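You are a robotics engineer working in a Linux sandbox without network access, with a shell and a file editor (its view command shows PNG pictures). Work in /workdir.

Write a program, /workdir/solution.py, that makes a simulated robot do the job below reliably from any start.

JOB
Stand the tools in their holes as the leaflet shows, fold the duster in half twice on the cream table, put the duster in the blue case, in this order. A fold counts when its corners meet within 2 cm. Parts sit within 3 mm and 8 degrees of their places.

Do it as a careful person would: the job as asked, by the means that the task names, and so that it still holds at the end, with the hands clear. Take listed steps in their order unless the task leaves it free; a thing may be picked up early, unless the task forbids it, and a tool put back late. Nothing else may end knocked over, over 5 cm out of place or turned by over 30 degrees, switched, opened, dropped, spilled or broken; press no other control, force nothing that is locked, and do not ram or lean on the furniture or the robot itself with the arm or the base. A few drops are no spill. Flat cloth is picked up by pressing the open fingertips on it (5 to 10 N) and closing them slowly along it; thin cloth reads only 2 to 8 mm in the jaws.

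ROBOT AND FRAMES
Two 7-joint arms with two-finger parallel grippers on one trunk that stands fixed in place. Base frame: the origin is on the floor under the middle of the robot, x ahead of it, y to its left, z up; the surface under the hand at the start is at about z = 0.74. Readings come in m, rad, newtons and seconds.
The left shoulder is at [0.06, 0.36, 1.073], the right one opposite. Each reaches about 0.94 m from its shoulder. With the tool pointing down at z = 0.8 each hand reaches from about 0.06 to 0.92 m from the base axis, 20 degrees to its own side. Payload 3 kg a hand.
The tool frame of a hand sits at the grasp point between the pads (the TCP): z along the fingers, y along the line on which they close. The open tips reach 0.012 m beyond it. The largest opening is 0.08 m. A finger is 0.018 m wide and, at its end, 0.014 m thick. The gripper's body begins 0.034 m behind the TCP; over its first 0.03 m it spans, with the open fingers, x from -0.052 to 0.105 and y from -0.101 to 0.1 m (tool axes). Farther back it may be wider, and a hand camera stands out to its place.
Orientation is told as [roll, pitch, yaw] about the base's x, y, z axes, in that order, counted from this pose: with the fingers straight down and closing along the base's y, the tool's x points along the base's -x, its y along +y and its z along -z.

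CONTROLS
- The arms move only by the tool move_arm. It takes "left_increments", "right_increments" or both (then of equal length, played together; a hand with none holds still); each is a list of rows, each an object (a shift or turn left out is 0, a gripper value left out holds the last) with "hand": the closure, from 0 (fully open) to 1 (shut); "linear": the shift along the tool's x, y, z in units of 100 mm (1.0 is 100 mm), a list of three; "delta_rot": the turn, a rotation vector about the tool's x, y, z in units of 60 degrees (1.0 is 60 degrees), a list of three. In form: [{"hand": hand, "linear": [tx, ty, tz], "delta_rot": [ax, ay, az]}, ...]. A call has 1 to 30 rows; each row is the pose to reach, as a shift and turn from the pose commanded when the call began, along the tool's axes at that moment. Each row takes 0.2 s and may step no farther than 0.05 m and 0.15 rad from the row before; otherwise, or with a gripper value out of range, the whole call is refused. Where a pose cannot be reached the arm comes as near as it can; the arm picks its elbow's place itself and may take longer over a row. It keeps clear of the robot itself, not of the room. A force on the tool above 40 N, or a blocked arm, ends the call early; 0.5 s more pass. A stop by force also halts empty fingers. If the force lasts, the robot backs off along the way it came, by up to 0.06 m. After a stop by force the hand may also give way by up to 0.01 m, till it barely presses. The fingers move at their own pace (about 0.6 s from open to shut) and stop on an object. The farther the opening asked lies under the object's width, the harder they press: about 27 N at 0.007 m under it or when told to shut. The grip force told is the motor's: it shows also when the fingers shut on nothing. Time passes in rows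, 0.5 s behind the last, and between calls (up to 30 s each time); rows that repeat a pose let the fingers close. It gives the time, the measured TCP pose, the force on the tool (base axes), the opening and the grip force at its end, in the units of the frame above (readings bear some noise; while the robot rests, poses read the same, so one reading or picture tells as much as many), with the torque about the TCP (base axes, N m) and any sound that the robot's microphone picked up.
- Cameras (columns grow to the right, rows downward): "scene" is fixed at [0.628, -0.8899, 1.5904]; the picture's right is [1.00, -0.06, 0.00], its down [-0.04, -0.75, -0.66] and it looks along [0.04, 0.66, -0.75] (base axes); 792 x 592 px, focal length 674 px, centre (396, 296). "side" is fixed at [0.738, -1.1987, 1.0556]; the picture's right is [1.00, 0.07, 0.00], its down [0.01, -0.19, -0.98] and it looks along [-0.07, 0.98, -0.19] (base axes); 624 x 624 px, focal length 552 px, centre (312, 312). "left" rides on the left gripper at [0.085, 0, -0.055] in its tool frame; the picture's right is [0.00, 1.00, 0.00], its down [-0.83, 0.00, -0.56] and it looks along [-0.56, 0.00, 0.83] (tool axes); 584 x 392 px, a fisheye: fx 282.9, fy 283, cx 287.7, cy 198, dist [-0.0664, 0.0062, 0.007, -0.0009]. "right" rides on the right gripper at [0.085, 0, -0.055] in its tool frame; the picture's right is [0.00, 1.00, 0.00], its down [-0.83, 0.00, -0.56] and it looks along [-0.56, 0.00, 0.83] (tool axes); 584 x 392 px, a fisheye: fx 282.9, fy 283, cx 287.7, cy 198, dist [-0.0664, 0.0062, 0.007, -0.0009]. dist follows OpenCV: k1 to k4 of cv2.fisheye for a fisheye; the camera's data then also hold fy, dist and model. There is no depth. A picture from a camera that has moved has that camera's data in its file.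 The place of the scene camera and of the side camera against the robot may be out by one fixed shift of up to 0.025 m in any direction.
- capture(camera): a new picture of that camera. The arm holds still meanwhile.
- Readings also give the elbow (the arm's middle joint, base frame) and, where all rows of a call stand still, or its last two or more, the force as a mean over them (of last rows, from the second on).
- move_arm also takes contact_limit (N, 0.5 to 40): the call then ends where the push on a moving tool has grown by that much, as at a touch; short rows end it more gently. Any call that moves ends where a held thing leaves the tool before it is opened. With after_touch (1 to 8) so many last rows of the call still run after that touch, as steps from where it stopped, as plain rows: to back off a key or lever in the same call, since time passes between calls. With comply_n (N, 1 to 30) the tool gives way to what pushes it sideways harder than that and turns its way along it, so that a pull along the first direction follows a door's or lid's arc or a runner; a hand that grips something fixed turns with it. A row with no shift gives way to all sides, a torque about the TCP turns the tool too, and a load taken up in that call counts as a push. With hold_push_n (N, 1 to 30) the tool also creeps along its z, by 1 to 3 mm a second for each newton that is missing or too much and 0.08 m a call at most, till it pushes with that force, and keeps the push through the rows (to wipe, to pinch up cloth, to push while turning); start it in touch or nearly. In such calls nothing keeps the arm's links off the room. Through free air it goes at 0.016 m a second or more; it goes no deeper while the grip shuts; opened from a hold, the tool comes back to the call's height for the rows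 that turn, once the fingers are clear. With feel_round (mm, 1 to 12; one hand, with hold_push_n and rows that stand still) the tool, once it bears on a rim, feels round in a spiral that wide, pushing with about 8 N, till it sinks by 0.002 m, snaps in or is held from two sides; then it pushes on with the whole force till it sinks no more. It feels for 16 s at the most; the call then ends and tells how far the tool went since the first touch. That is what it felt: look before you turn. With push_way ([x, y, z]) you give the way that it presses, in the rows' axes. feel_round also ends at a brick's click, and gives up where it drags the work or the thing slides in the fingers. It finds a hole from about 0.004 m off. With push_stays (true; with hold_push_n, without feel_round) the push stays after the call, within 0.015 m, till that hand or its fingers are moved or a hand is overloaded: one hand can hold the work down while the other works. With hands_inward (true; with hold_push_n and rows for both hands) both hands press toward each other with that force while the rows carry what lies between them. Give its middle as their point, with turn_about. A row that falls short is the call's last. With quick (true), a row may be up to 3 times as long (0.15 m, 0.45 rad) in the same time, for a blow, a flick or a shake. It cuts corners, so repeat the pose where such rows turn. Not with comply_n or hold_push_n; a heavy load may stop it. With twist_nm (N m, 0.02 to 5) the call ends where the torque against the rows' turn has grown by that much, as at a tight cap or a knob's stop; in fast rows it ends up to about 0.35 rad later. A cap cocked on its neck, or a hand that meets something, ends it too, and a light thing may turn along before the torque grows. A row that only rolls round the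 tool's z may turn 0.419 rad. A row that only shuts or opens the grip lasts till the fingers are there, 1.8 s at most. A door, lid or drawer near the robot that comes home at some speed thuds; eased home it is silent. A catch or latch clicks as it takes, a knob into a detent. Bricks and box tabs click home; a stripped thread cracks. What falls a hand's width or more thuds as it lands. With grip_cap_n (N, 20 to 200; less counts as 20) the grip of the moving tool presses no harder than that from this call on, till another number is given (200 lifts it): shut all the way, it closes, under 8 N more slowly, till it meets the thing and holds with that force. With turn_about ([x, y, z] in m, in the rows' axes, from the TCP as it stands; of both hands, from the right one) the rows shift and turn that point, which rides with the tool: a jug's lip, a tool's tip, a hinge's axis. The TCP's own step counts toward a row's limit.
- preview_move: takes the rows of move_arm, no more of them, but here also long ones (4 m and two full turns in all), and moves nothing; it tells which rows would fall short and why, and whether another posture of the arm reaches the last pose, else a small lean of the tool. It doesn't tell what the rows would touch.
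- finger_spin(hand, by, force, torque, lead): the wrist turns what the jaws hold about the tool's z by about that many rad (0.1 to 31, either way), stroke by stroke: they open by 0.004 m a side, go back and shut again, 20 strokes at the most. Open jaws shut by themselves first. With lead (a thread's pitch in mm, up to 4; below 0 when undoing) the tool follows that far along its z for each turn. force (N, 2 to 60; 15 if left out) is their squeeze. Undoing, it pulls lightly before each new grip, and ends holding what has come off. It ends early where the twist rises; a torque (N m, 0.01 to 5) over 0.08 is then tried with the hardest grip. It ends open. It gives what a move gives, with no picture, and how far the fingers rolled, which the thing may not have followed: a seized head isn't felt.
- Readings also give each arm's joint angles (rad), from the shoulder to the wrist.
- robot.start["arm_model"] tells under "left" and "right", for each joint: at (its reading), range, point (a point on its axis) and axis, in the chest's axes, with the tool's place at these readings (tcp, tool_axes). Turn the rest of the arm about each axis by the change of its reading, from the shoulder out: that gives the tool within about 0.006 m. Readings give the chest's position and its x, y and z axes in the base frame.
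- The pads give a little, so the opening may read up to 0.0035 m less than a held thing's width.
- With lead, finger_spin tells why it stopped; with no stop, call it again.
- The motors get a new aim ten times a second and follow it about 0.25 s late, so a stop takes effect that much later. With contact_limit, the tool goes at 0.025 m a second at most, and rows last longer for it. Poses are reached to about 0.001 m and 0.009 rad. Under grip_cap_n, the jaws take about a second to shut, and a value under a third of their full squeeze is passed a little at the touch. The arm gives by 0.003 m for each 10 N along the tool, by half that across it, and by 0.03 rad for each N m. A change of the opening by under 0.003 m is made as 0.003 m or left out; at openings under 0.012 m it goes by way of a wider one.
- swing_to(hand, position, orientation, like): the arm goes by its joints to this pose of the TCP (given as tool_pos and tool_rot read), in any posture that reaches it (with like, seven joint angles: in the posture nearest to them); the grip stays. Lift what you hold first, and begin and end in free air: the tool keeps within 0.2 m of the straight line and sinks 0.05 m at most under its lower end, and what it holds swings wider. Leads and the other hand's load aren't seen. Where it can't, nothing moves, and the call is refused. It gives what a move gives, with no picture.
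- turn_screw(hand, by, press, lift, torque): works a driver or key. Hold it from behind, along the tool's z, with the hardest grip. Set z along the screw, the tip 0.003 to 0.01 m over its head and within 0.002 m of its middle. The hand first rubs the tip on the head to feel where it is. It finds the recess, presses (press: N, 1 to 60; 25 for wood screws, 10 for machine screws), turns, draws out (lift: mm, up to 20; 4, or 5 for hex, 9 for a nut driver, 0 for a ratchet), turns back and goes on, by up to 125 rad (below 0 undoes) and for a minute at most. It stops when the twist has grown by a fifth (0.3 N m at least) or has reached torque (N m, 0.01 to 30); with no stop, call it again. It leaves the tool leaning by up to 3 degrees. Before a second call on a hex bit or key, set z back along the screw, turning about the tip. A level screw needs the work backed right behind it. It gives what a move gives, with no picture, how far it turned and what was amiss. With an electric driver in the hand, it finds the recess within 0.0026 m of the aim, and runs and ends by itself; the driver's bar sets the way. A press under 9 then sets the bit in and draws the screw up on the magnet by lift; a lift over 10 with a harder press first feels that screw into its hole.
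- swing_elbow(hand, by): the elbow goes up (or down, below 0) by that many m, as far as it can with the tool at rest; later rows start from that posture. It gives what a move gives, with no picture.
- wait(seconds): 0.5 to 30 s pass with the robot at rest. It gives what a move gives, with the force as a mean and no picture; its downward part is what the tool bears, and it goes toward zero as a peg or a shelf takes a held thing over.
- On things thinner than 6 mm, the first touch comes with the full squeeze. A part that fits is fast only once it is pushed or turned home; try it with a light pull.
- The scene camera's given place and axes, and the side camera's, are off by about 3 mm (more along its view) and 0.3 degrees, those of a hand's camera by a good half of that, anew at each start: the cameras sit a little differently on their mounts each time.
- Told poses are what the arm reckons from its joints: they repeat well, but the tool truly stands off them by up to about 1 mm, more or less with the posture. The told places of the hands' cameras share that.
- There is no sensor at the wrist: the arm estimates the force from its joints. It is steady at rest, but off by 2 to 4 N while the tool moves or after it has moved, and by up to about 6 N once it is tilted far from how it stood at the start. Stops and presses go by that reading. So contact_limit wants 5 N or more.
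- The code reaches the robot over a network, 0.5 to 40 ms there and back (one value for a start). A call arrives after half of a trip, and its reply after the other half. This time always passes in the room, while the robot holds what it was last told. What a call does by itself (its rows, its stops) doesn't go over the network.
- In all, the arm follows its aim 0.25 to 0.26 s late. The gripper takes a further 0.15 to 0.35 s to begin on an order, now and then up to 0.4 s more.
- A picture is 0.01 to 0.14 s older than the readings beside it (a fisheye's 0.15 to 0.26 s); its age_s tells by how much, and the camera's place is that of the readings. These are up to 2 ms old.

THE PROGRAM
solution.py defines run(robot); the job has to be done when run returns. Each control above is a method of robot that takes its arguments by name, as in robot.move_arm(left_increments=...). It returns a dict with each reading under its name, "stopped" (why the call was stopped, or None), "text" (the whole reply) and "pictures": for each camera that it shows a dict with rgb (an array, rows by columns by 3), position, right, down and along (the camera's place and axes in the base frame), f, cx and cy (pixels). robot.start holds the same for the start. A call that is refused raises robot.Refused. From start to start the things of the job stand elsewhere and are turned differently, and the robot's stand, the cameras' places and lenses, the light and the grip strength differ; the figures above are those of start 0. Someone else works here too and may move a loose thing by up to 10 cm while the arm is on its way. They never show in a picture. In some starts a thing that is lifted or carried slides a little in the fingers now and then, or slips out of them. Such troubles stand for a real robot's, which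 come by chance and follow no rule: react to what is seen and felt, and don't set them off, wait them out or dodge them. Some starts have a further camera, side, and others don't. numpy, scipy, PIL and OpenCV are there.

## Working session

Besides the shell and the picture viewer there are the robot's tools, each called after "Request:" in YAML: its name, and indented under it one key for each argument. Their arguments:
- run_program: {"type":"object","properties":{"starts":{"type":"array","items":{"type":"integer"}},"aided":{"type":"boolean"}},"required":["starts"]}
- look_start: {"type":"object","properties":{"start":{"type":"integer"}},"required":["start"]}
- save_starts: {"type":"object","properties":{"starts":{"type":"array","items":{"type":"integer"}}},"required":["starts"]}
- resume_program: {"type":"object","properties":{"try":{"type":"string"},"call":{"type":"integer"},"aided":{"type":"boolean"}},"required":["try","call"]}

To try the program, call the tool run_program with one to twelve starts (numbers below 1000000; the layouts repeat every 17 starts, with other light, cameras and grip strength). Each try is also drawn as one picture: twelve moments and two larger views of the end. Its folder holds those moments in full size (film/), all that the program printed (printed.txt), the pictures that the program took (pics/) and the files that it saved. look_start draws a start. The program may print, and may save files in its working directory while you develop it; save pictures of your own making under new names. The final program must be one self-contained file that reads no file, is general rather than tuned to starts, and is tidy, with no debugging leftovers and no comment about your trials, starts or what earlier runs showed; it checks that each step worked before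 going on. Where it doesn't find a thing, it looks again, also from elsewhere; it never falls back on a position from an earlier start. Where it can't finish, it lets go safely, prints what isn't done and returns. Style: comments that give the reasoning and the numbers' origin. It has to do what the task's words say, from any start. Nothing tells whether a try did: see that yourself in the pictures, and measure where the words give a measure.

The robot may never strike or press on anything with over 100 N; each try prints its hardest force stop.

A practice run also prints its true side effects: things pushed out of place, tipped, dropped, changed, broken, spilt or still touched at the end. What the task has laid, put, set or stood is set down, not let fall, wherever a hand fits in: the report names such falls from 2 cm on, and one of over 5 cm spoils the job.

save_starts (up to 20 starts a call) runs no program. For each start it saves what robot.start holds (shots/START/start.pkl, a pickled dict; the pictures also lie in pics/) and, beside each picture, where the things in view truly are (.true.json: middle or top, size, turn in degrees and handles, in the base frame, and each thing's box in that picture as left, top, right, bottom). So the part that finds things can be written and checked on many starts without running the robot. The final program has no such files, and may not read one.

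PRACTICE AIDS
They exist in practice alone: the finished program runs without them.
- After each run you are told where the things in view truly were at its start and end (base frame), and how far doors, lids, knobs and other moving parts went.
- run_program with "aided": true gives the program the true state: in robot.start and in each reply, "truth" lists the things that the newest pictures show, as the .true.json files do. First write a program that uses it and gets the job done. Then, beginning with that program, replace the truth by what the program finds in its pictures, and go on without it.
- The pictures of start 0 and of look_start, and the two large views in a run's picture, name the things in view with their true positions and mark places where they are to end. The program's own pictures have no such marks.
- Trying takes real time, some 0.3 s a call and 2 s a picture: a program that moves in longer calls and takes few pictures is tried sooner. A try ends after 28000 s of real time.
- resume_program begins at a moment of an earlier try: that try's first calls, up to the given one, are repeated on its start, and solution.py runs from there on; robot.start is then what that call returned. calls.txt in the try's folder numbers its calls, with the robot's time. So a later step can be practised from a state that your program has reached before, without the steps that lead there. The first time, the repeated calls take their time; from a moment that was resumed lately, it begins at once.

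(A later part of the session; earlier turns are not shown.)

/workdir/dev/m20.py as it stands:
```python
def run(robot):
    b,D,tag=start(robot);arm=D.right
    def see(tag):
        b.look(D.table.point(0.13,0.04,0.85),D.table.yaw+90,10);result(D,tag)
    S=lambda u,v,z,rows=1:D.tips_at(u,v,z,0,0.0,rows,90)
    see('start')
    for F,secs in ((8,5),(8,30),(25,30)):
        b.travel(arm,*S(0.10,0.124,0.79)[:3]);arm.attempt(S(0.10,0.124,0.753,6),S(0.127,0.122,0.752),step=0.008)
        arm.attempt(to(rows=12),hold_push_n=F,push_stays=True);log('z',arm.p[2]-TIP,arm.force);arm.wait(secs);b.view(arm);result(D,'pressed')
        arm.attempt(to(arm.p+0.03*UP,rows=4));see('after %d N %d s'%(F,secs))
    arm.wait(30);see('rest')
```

```bash
cd /workdir; sed -n 330,641p src/70_duster.py
```

```text
            outline = self.find(0.36, 0.2)
            if np.mean((outline.points[:, 0] > 0.29) & (outline.points[:, 1] < 0.36)) < 0.03 \
                    and np.mean(outline.points[:, 1] < 0.3) < 0.03:
                return slide_case(self.bench, Case(*self.table.point(*CASE_ASIDE)[:2], self.table.yaw))
            try:
                self.grab(outline)
                self.move(arm, (*self.table.uv(arm.p), 1.17, 70), (0.11, 0.49, 1.15, 80))
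                arm.wait(1)
                self.move(arm, (0.11, 0.49, 0.95, 80), (0.13, 0.46, 0.79, 80), step=0.025)
            except Setback as setback:
                log('SETBACK', setback)  #DEV
            self.let_go(arm)
        raise Setback('the duster could not be moved out of the way')

    # -- spreading

    def pull_out(self, outline):
        """One hand lets a heap hang and draws it out along u, long enough for two hands. It takes
        the sharpest tip that has bare table round it, else a handful."""
        arm, rim = self.right, outline.rim
        worth = (np.linalg.norm(rim - outline.points.mean(0), axis=1) - outline.bluntness()
                 - 10 * self.off_walls(rim) - (rim[:, 1] > 0.26) - ~self.untried(rim))
        tip = rim[worth.argmax()]
        inward = outline.inward(tip)
        touch = self.plan_touch(arm, tip + BITE * inward, azimuth(inward) + np.array([0, 180, 20, 200, -20, 160]), 0.06)
        if touch and worth.max() > -0.4:
            self.tried.append(tip)
            self.pinch(arm, outline, touch, inward, 0.06)
        else:
            self.grab(outline)
        self.lay_out(arm)

    def lay_out(self, arm):
        yaw, start, end = (90, 0.12, 0.30) if arm is self.right else (0, 0.2, 0.04)
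        self.move(arm, (*self.table.uv(arm.p), max(arm.p[2], 1.1), self.yaw_of(arm)), (start, 0.15, 1.15, yaw))
        self.check_held(arm)
        self.move(arm, (start, 0.15, 0.93, yaw), (end, 0.15, 0.79, yaw), step=0.035)
        self.let_go(arm)
        self.tried = []

    def take_edge(self, outline):
        """Both hands pinch the best edge near its ends, across it, with one fingertip on the cloth:
        this takes only the top layer. False if no edge will do."""
        # A flap along one side stays in the jaws round after round; lifted by a side edge, it falls open.
        stuck = 0.65 * SIDE ** 2 < outline.area < min(self.last_area + 0.05 * SIDE ** 2, 0.9 * SIDE ** 2)
        stuck = stuck and not outline.front_hem()
        self.last_area = 0 if stuck else outline.area
        opening, gather = 0.044, 0.03       # so much cloth buckles up between the fingers
        for a, b, outward in outline.edges(stuck):
            corners = outline.corner(a), outline.corner(b)
            whole = all(c is not None for c in corners) and abs(span(*corners) - SIDE) < 0.014
            a, b = corners if whole else (a, b)
            along, bite = unit(b - a), BITE if whole else BITE + 0.004      # a heap's tips are round
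            places = np.array([outline.rim_at(place, outward) + (opening / 2 - gather) * outward
                               for place in (a + bite * along, b - bite * along)])
            fingertips = np.vstack([places + reach * outward for reach in (-opening / 2 - 0.01, opening / 2 - 0.005)])
            if not (self.bare(fingertips).all() and self.untried(places).all()):
                continue
            touches = [self.plan_touch(arm, place, [azimuth(way * along)], opening, lean_apart(span(*places)))
                       for arm, place, way in zip((self.left, self.right), places, (1, -1))]
            if all(touches):
                break
        else:
            return False
        log('edge', a, b, whole, '%.3f' % span(a, b), 'stuck' * stuck)  #DEV
        self.step_aside(self.right)
        for arm, place, touch in zip((self.left, self.right), places, touches):
            try:
                self.pinch(arm, outline, touch, -outward, opening)
            except Setback:
                self.tried.append(place)
                raise
        return True

    def spread(self, outline):
        """One round of spreading. Both hands hang the duster before the table's front edge and draw
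        it onto the top: the edge smooths out the lower corners, which would land tucked under."""
        if not self.take_edge(outline):
            return self.pull_out(outline)
        spacing, u = span(self.left.p, self.right.p) - 0.004, 0.165
        self.carry(spacing, (u, 0.15, 0.93, 0), (u, 0.09, 1.06, 0))
        # Where the robot stands close to the table, its own shoulder may cut this part short.
        self.carry(spacing, (u, 0.04, 1.06, -40), (u, -0.04, 1.05, -50), (u, -0.04, 0.92, -50), step=0.03,
                   must_arrive=False)
        self.carry(spacing, (u, 0.04, 0.88, -35), (u, 0.13, 0.83, 0), (u, 0.29, 0.78, 5), step=0.022)
        self.let_go(self.left, self.right)
        self.step_aside(self.left)
        self.tried = []

    # -- folding

    def take_middle(self, outline):
        """If the duster lies flat, both hands pinch the middles of its side hems, with both
        fingertips on the cloth. At a smaller opening than this they slide without raising a fold."""
        hem, opening = outline.front_hem(), 0.05
        if hem is None or outline.area < 0.85 * SIDE ** 2:
            return False
        along = unit(hem[1] - hem[0])
        back, plans = across(along), []
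        for arm, corner, way in zip((self.left, self.right), hem, (1, -1)):
            middle = corner + SIDE / 2 * back
            rim = outline.rim_at(middle, -way * along)
            place = rim + way * BITE * along
            touch = self.plan_touch(arm, place, [azimuth(way * along)], opening)
            if not (touch and span(rim, middle) < 0.015 and self.bare([place - 0.05 * back, place + 0.05 * back]).all()):
                return False
            plans.append((arm, touch, way * along))
        self.step_aside(self.right)
        for arm, touch, inward in plans:
            self.pinch(arm, outline, touch, inward, opening, firm=0.002)
        return True

    def fold_once(self):
        """Hanging from its middle line the duster folds itself, and no corner needs to be handled.
        It is drawn onto the table as a strip along u that stands out over the table's end."""
        spacing = span(self.left.p, self.right.p) + 0.003    # a slack crease would sag into a bow
        u = SIDE / 2 - OVERHANG
        self.carry(spacing, (u, 0.16, 0.85, 0), (u, 0.09, 0.93, 0), step=0.025)
        self.carry(spacing, (u, 0.04, 0.93, -40), (u, -0.04, 0.92, -50), (u, -0.04, 0.84, -50), step=0.03,
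                   must_arrive=False)
        self.carry(spacing, (u, 0.04, 0.82, -35), (u, 0.13, 0.80, 0), (u, 0.205, 0.785, 0), step=0.02)
        self.carry(spacing, (u, 0.22, 0.768, 0), step=0.01)
        self.let_go(self.left, self.right)
        self.step_aside(self.left)

    def tips_at(self, u, v, z, roll, opening=None, rows=1, yaw=90):
        """A goal for the right hand's fingertips; they close in the plane of the second fold."""
        R = self.axes(yaw, 0, roll * np.sign(yaw))
        return to(self.table.point(u, v, z) - TIP * R[:, 2], R, opening, rows)

    def scoop(self, outline, v, yaw):
        """Takes all layers where they stand out over the table's end; a pinch from above would get
        only the upper one. The lower finger rises beside the table and lifts them, then stays there
        while the upper one comes down: closing from both sides would push the layers out of step."""
        arm = self.right
        outside = min(outline.rim_at(np.array([0.0, v]), np.array([-1.0, 0.0]))[0] - 0.014, -0.032)

        def lower_tip(u, z, roll, opening, rows=1):
            half = opening / 2 * heading(-roll)
            return self.tips_at(u + half[0], v, z + half[1], roll, opening, rows, yaw)

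        self.bench.travel(arm, *lower_tip(outside, 0.78, -35, MAX_OPENING)[:3])
        # The flatter the better, but where the robot stands close to the table its own base is in the way.
        for roll in (-65, -58, -50, -42, -35):
            if arm.attempt(lower_tip(outside, 0.712, roll, MAX_OPENING), step=0.02):
                break
        arm.go(lower_tip(-SCOOP_GAP, 0.712, roll, MAX_OPENING, rows=3), lower_tip(-SCOOP_GAP, 0.745, roll, MAX_OPENING, rows=4),
               *(lower_tip(-SCOOP_GAP, 0.745, roll, w) for w in np.arange(0.072, 0.012, -0.008)),
               lower_tip(-SCOOP_GAP, 0.745, roll, 0.016, rows=2), lower_tip(-SCOOP_GAP, 0.745, roll, 0.0, rows=3), to())
        self.bench.view(arm); self.dev('scoop', '%.3f %.3f' % (v, outside), roll, arm.force)  #DEV
        self.check_held(arm)

    def fold_again(self, outline):
        """Lays the end that stands out on the far one. The new crease is to stand out in its turn,
        so the strip is first pulled that far. The hand stays low and rolls forward early, so that
        the corners beside it droop the way they are to lie. Returns where the lower corners lay."""
        arm, tips = self.right, self.tips_at
        u, v = outline.front_corner(-1)
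        grip, bite = 0.058, -u - SCOOP_GAP      # nearer to the corners, the other wing would flop over
        v += grip
        if not 0.006 < bite < 0.03:
            raise Setback('the strip does not stand out as it should')
        self.scoop(outline, v, 90)
        arm.go(tips(-0.012, v, 0.775, -25), step=0.015)
        pull = -0.156 + bite
        for _ in range(3):
            arm.go(tips(pull, v, 0.80, 15), tips(-0.04, v, 0.81, 15), tips(0.015, v, 0.825, 15), step=0.015)
            end, side = Outline(self.bench.view(arm), self.table, CLOTH_Z + 0.002).front_corner(1)
            self.dev('far end', '%.3f %.3f %.3f %.3f' % (end, side, pull, bite))  #DEV
            too_far = end - (SIDE / 2 - OVERHANG + 0.004)
            if too_far > 0.03:
                raise Setback('the lower layer has stayed behind')
            if too_far < 0.004:
                break
            pull -= too_far
        self.check_held(arm)
        u, v = end - bite - 0.004, side + grip      # the upper half creeps forward by 4 mm as it is laid down
        arm.go(tips(u - 0.045, v, 0.805, 35), tips(u + 0.002, v, 0.78, 35), tips(u, v, 0.76, 28, rows=5),
               tips(u, v, 0.76, 25, 0.024, rows=4), tips(u + 0.024, v, 0.758, 22, rows=4),
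               tips(u + 0.028, v, 0.775, 15), step=0.01)
        self.bench.view(arm); result(self, 'landed')  #DEV
        # A light stroke towards the corners, just over the four layers, lays them down.
        arm.attempt(tips(end - 0.07, side + 0.022, 0.78, 0, 0.0), tips(end - 0.06, side + 0.017, 0.751, 0),
                    tips(end + 0.015, side + 0.01, 0.75, 0), step=0.008)
        arm.go(to(arm.p + 0.03 * UP, rows=2), to(at(arm.p, 0.87), opening=MAX_OPENING), step=0.025)
        return np.array([end, side])

    # -- checking the corners

    def corner_view(self, frame, way, z, slant):
        """layer_corners as (u, v), seen from as low as the hand has room; the camera
        stands straight over the corner, or inwards along u by slant times its height."""
        arm, table = self.right, self.table
        for height, yaw in itertools.product((0.88, 0.90, 0.92, 0.94), (90, 90 - 45 * way[0]) if slant else (90, 45, 0)):
            R, camera = self.axes(yaw, -18), frame.point(-way[0] * slant * (height - z), 0, height)
            p = camera - R @ HAND_CAMERA
            if arm.yaw_free(table.yaw + yaw, p) and hand_clearance(p, R, MAX_OPENING, self.bench.case.standing()) > 0.012:
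                break
        view = self.bench.look(camera, table.yaw + yaw)
        return [table.uv(frame.point(*corner)) for corner in layer_corners(view, frame, way, z)]

    def corner_gaps(self, outline, way, ground, layers, hidden=None):
        """How far apart the corners are that point that way, seen from above and in space. A corner that
        is tucked under cannot be seen, but it props the top one up, and that shows in a slanting view.
        hidden is where the lower corners were seen before they were covered."""
        z, slant = ground + 0.0025 * layers, 0.7
        frame = Table(self.table.point(*outline.tip(way)), self.table.yaw + outline.box()[2])
        top, outer = self.corner_view(frame, way, z, 0)
        corners = [top, outer] + ([] if hidden is None else [hidden])
        apart = max(span(a, b) for a, b in itertools.combinations(corners, 2))
        n = dev_note.n  #DEV
        if ground < TABLE_Z + 0.001 and way[0] < 0:
            result(self, 'closeS', None, 'est %s' % np.round(1000 * (outer - top)))  #DEV
            return apart, apart     # over the table's end both layers droop
        height = z - ground + way[0] * (self.corner_view(frame, way, z, slant)[1] - top)[0] / slant
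        result(self, 'close%s' % ('S' if z < 0.748 else 'T' if z < 0.754 else 'C'), None, 'est %s %s apart %.0f h %.0f' % (np.round(1000 * (outer - top)), hidden is not None and np.round(1000 * (hidden - top)), 1000 * apart, 1000 * height))  #DEV
        return apart, np.hypot(apart, height)

    # -- putting it into the case

    def put_away(self, outline):
        """Takes all four layers at the middle of the crease and tows the duster, lying flat, round and
        over the case's wall; lifted by one point it would collapse."""
        arm, table, case = self.right, self.table, self.bench.case
        v = np.median(outline.points[outline.points[:, 0] < 0.03, 1])
        self.scoop(outline, v, -90)
        arm.go(self.tips_at(-0.01, v, 0.77, -30, yaw=-90), step=0.01)
        # The duster turns about a point 0.09 m behind the grip, which is steered onto the case's middle line.
        inside = Table(case.point(0, INSIDE_Y), case.yaw)
        pivot, course, goals = inside.uv(arm.p + 0.09 * table.U), 180 + wrap(table.yaw - case.yaw), []
        while pivot[0] + 0.09 < 0.05 or course > 45:
            steer = np.clip(azimuth((0.08, -pivot[1])) - course, -7, 7)
            course += steer
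            pivot += heading(course)[:2] * (0.004 if abs(steer) == 7 or pivot[0] > -0.05 else 0.008)
            x, y = pivot + 0.09 * heading(course)[:2]
            z = np.interp(x, (-0.2, -0.13, -0.03, 0.052), (0.775, 0.805, 0.805, 0.768))
            goals.append(to(inside.point(x, y, z), pose(case.yaw + course + 90, 0, 15)))
        arm.go(*goals)
        self.check_held(arm)
        arm.attempt(to(opening=0.024, rows=4), to(arm.p + 0.01 * inside.U + 0.015 * UP, rows=2),
                    to(at(arm.p + 0.01 * inside.U, TRAVEL_Z), opening=MAX_OPENING))

    # -- the two steps as a whole

    def recover(self):
        """After a setback: what is still held is laid down on the table, and both hands are cleared."""
        arms = self.right, self.left
        holder = next((arm for arm in arms if self.holds(arm) and arm.p[2] > TABLE_Z + 0.03), None)
        for arm in arms:
            if arm is not holder:
                arm.attempt(to(opening=MAX_OPENING, rows=4))
        for arm in arms:
            try:
                if arm is holder:
                    self.step_aside(arm.other)
                    self.lay_out(arm)
                self.step_aside(arm)
            except Setback as setback:
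                log('SETBACK2', setback)  #DEV
                # Over the table the duster may be let go anywhere; before it, the hand first comes back.
                u, v = self.table.uv(arm.p)
                arm.attempt(to(self.table.point(max(u, 0.1), max(v, 0.1), arm.p[2] + 0.02)))
                arm.attempt(to(opening=MAX_OPENING, rows=4))
                arm.rise()

    def expect(self, condition, complaint):
        if not condition:
            raise Setback(complaint)

    def expect_corners(self, gaps, limits, leeway, where):
        self.expect(np.all(np.array(gaps) < np.minimum(np.array(limits) + leeway, 0.019)), f'the corners do not meet {where}')

    def fold_and_store(self, leeway):
        """From the duster held flat by both hands to the duster in the case. Corners may be 0.02 m apart;
        each stage may add a few mm, so the earlier ones are held to less."""
        self.fold_once()
        mark(self.bench, 'fold1', self.home)  #DEV
        outline = self.look(0.13, 0.16, 1.02)
        result(self, 'fold1', outline)  #DEV
        self.expect(outline.measures(SIDE, SIDE / 2), 'the first fold is not a plain strip')
        for way in ((1, -1), (-1, -1)):
            self.expect_corners(self.corner_gaps(outline, way, TABLE_Z, 2), (0.010, 0.014), leeway, 'after the first fold')
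        lower = self.fold_again(outline)
        mark(self.bench, 'fold2', self.home)  #DEV
        outline = self.look(0.07, 0.16, 0.98, TABLE_Z + 0.008)
        result(self, 'fold2', outline)  #DEV
        self.expect(outline.measures(SIDE / 2, SIDE / 2), 'the second fold is not a plain square')
        self.expect_corners(self.corner_gaps(outline, (1, -1), TABLE_Z, 4, lower), (0.012, 0.018), leeway, 'after the second fold')
        self.put_away(outline)
        mark(self.bench, 'case', self.home)  #DEV
        middle = self.table.uv(self.bench.case.point(0, INSIDE_Y))
        outline = self.look(*middle, 1.0, FLOOR_Z + 0.008)
        result(self, 'case', outline)  #DEV
        self.expect(outline.measures(SIDE / 2, SIDE / 2) and span(outline.box()[0], middle) < 0.03, 'the duster does not lie square in the case')
        self.expect_corners(self.corner_gaps(outline, (-1, 1), FLOOR_Z, 4), (0.013, 0.018), leeway, 'in the case')

    def run(self):
        """A fold that is not good is shaken out and made anew: spreading works from any lay."""
        folds = 0
        for _ in range(60):
            if self.right.time > V.get('until', 9999): break  #DEV
            try:
                log('ROUND %.0f' % self.right.time)  #DEV
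                outline = self.find(0.17, 0.19)
                if self.take_middle(outline):
                    folds += 1
                    return self.fold_and_store(min(0.0005 * (folds - 1), 0.004))
                self.spread(outline)
            except Setback as setback:
                log('SETBACK', setback)  #DEV
                self.recover()
        raise Setback('no fold came out with its corners together')
```

```bash
cd /workdir; grep -l 'slide_case' dev/*.py | head; grep -h -B3 -A6 'D.home)' dev/m1[5-9].py dev/m20.py 2>/dev/null | grep -v mark | head -40; cat ed.py; for s in 48 40 88 95 109; do f=$(ls -d runs/*_start$s | head -1); echo "== $f"; grep -m3 -B3 -A0 'SETBACK [0-9]' $f/log.txt | cut -c1-220 | head -8; done
```

```text
dev/m6.py
dev/old70.py
dev/old70b.py
dev/old70c.py
dev/old70d.py
dev/old70e.py
dev/old70f.py
dev/old70g.py
    D.carry(spacing, (u, 0.04, 0.93, -40), (u, -0.04, 0.92, -50), (u, -0.04, 0.84, -50), step=0.03, must_arrive=False)
    D.carry(spacing, (u, 0.04, 0.82, -35), (u, 0.11, 0.795, 0), (u, 0.165, 0.768, 0), step=0.02)
    D.let_go(L,R);D.step_aside(L)
    tent2(D,o)
    o=D.look(0.07,0.16,0.98,0.748);result(D,'fold2',o);side(D,0.24,0.1,'end',170)
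def sub(f,a,b):
    f='/workdir/'+f;s=open(f).read();assert s.count(a)==1,(f,a,s.count(a));open(f,'w').write(s.replace(a,b))
def between(f,a,b,new):
    """replace from the start of a up to (not including) b; b None = end of file"""
    f='/workdir/'+f;s=open(f).read();assert s.count(a)==1,(f,a,s.count(a));i=s.index(a);j=len(s) if b is None else s.index(b,i+1);open(f,'w').write(s[:i]+new+s[j:])
== runs/024_start48
grip brass arbor (0.039, 0, 70, 100) room 0.0050 0.0049
grasp 0.015 [-0.0005  0.0002  0.0001] [ 0.6 -1.3 -0.3]
[126] ! right p [ 0.4942 -0.0488  0.8772] off [-0.0004 -0.0007 -0.0019] ang 0.0 q [ 0.272  0.284  0.342  2.276 -0.164  0.606 -0.485] F [ 2.2 -0.6 -0.9] stopped in row 6 (right hand): the held thing left the tool; the com
SETBACK 126 the right arm did not get where it should
== runs/024_start40
left_width: 0.08
left_grip_force: 0.1
left_joint angles: [0.262, -0.613, -0.079, 2.494, -0.051, 1.258, 0.
SETBACK 60 the right arm did not get where it should
== runs/037_start88
== runs/055_start95
grip drill chuck 0.031 0 330 room 0.0043 0.0038
grasp 0.0198 [0.0004 0.0002 0.0006] [2.4 1.  0.5]
[94] ! right p [ 0.6972 -0.0623  0.8811] off [ 0.     -0.0005 -0.0005] ang 0.4 q [ 0.361  0.691  0.091  1.557 -0.066  0.899  0.998] F [ 1.2 -0.1  1.3] stopped in row 7 (right hand): the held thing left the tool; the comm
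SETBACK 94 the drill chuck has slipped out
--
  coarse drill chuck [ 0.6065 -0.1417  0.743 ] 0.57 next 0.52
grip drill chuck 0.027 10 50 room 0.0050 0.0048
pin drill chuck [ 0.6213 -0.1507  0.74  ] [0.23 0.16] [0.709, -0.027, 0.75]
== runs/069_start109
grip drill chuck 0.027 10 70 room 0.0050 0.0050
grasp 0.0192 [-0.0002  0.0002 -0.0006] [0.3 1.7 3.2]
[86] ! right p [0.5669 0.0837 0.8772] off [ 0.0006 -0.0002  0.0008] ang 0.2 q [ 0.312  0.604  0.422  1.848 -0.248  0.595 -0.377] F [-0.4  1.3 -0.6] stopped in row 7 (right hand): the held thing left the tool; the command
SETBACK 86 the drill chuck has slipped out
--
pin drill chuck [ 0.6088 -0.1501  0.74  ] [0.7  0.76] [0.554, 0.05, 0.75]
grip drill chuck 0.040 10 70 room 0.0009 0.0050
grasp 0.0 [ 0.0001 -0.0003  0.0003] [ 0.5 -0.5  4. ]
```

```bash
cd /workdir; grep -n 'slide_case' dev/m6.py dev/old70g.py | cut -c1-220; grep -ln 'slide_case(b' dev/*.py; ls runs | grep '^068'; for d in runs/068_*; do tail -n 8 $d/log.txt | cut -c1-200; done | head -50; ls dev
```

```text
dev/m6.py:25:            o=D.look(0.455,0.15,1.0,0.752);log('box',o.box());slide_case(b,D.home);D.look(*D.table.uv(D.home.centre),1.0,0.752)
dev/old70g.py:332:                return slide_case(self.bench, Case(*self.table.point(*CASE_ASIDE)[:2], self.table.yaw))
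dev/m6.py
068_start102
068_start103
068_start104
068_start105
068_start107
068_start108
068_start110
068_start111
068_start115
068_start118
slide plan (0.0, -0.1175, 0, 0, 53, 53)
wall 0.0039 [ 0.9  0.4 -1.4]
lag 0.0 0.0
slid 0.0039 [ 1.   0.1 -2.4] [ 0.0017 -0.0008 -0.0002]
case fit [ 0.5386 -0.248   0.    ] 121.3 0.92 [0.539, -0.248, 0.753] 121.0
case at [0.177  0.1627] 166.21528921556597 expected [0.175  0.1629] 838 s
[840 p54] look area 0.25 [[239, 95, 9], [242, 89, 13], [239, 90, 14], [241, 96, 7]] w 0.0796 0.0200 elb 1.40 1.21
RESULT home p54 t 840 [[241, 96, 7], [239, 95, 9], [242, 89, 13], [239, 90, 14]] box [189. 177.] [151. 148.] fill 0.94 max 10 xy 8
slide plan (-0.0935, -0.03, 0, 0, 40, 40)
wall 0.004 [-2.8  2.8  1.3]
lag 0.0 0.0
slid 0.004 [ 1.3 -4.9  3.7] [ 0.0018 -0.0035  0.001 ]
case fit [ 0.5706 -0.181   0.    ] 213.1 0.93 [0.57, -0.18, 0.753] -147.0
case at [0.2011 0.1802] -101.84357731728778 expected [0.1965 0.1816] 838 s
[840 p57] look area 0.26 [[268, 251, 6], [268, 235, 16], [257, 238, 13], [257, 218, 26]] w 0.0800 0.0200 elb 1.40 1.28
RESULT home p57 t 840 [[268, 251, 6], [257, 238, 13], [268, 235, 16], [257, 218, 26]] box [182. 192.] [150. 156.] fill 0.94 max 40 xy 34
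slide plan (-0.0935, -0.03, 0, 0, 39, 39)
wall 0.0039 [-0.2 -0.7  0.3]
lag 0.0 0.0
slid 0.0039 [ 0.3 -2.4  1.1] [ 0.0007 -0.0006 -0.0001]
case fit [ 0.5404 -0.248   0.    ] 61.7 0.93 [0.54, -0.248, 0.753] 62.0
case at [0.2291 0.1625] 106.54036584264082 expected [0.2275 0.1608] 811 s
[813 p53] look area 0.25 [[222, 70, 7], [224, 71, 6], [226, 71, 5], [212, 96, 23]] w 0.0801 0.0198 elb 1.39 1.23
RESULT home p53 t 813 [[226, 71, 5], [224, 71, 6], [222, 70, 7], [212, 96, 23]] box [260. 167.] [150. 153.] fill 0.92 max 34 xy 29
side the right arm did not get where it should
[1510 p68] scoop 0.1610000000000002 [[290, 109, 1], [281, 106, 6], [-13, 110, 14], [-7, 109, 12]] w 0.0796 0.0093 elb 1.33 1.33
[1517 p69] far end 0.19900000000000018 0.1450000000000002 -0.141 -0.018999999999999937 [[205, 170, 1], [117, 100, 8], [20, 111, 103], [-32, 71, -32]] w 0.0796 0.0092 elb 1.33 1.38
[1525 p70] far end 0.11900000000000019 0.1450000000000002 -0.20950000000000016 -0.018999999999999937 [[125, 165, 1], [19, 98, 18], [21, 111, 103], [-45, 78, -87]] w 0.0796 0.0092 elb 1.33 1.38
RESULT landed p71 t 1532 [[-8, 103, -66], [22, 101, 17], [125, 165, 1], [126, 156, 1]]  pairs [ 9. 88.]
STATE fold2 {'time': 1540.7, 'table': [0.19260329374592586, -0.20093472265262524, -44.89104578395137], 'leaflet': [0.7266939802247891, -0.09976739296901527, -51.028399038276774], 'case': [0.6200712298
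[1543 p72] look area 0.16 [[125, 165, 1], [22, 101, 17], [126, 156, 1], [-7, 104, -67]] w 0.0796 0.0798 elb 1.33 1.39
RESULT fold2 p72 t 1543 [[-7, 104, -67], [22, 101, 17], [125, 165, 1], [126, 156, 1]] box [ 35. 188.] [144. 142.] fill 0.69 pairs [ 9. 89.]
slide plan (-0.0935, -0.03, 0, 0, 22, 22)
wall 0.004 [-1.2  1.4  2. ]
lag 0.0 2.554231881468951
slid 0.004 [-1.6 -1.5 -1.2] [ 0.0005 -0.0002  0.0005]
case fit [ 0.4922 -0.0464  0.    ] 319.7 0.88 [0.493, -0.046, 0.753] -40.0
case at [0.1522 0.1717] 4.784410522571534 expected [0.1504 0.1742] 637 s
[639 p50] look area 0.26 [[73, 208, 6], [68, 194, 12], [83, 212, 7], [85, 211, 11]] w 0.0796 0.0199 elb 1.39 1.28
RESULT home p50 t 639 [[73, 208, 6], [83, 212, 7], [85, 211, 11], [68, 194, 12]] box [148. 140.] [157. 153.] fill 0.92 max 25 xy 24
slide plan (-0.0935, -0.03, 0, 0, 40, 40)
wall 0.0038 [ 0.2 -1.2  0.4]
lag 0.0 0.0
slid 0.0038 [ 3.1 -2.5  0.3] [ 0.0014 -0.      0.0004]
case fit [ 0.4459 -0.2553  0.    ] 55.2 0.95 [0.446, -0.255, 0.753] 55.0
case at [0.2162 0.1407] 100.12824165944312 expected [0.2139 0.1385] 638 s
[641 p49] look area 0.26 [[195, 45, 8], [181, 65, 20], [186, 60, 15], [191, 48, 13]] w 0.0800 0.0198 elb 1.37 1.38
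RESULT home p49 t 641 [[195, 45, 8], [191, 48, 13], [186, 60, 15], [181, 65, 20]] box [244. 132.] [157. 156.] fill 0.93 max 27 xy 25
wall 0.0039 [0.8 0.2 1.5]
lag 6.379370208442804 -7.7549361715948635
base0.py
base1.py
c1.py
d1.py
e1.py
e2.py
e3.py
e4.py
e5.py
e6.py
lib.py
m1.py
m10.py
m11.py
m12.py
m13.py
m14.py
m15.py
m16.py
m17.py
m18.py
m19.py
m2.py
m20.py
m21.py
m3.py
m4.py
m5.py
m6.py
m7.py
m8.py
m9.py
old70.py
old70b.py
old70c.py
old70d.py
old70e.py
old70f.py
old70g.py
state.py
```

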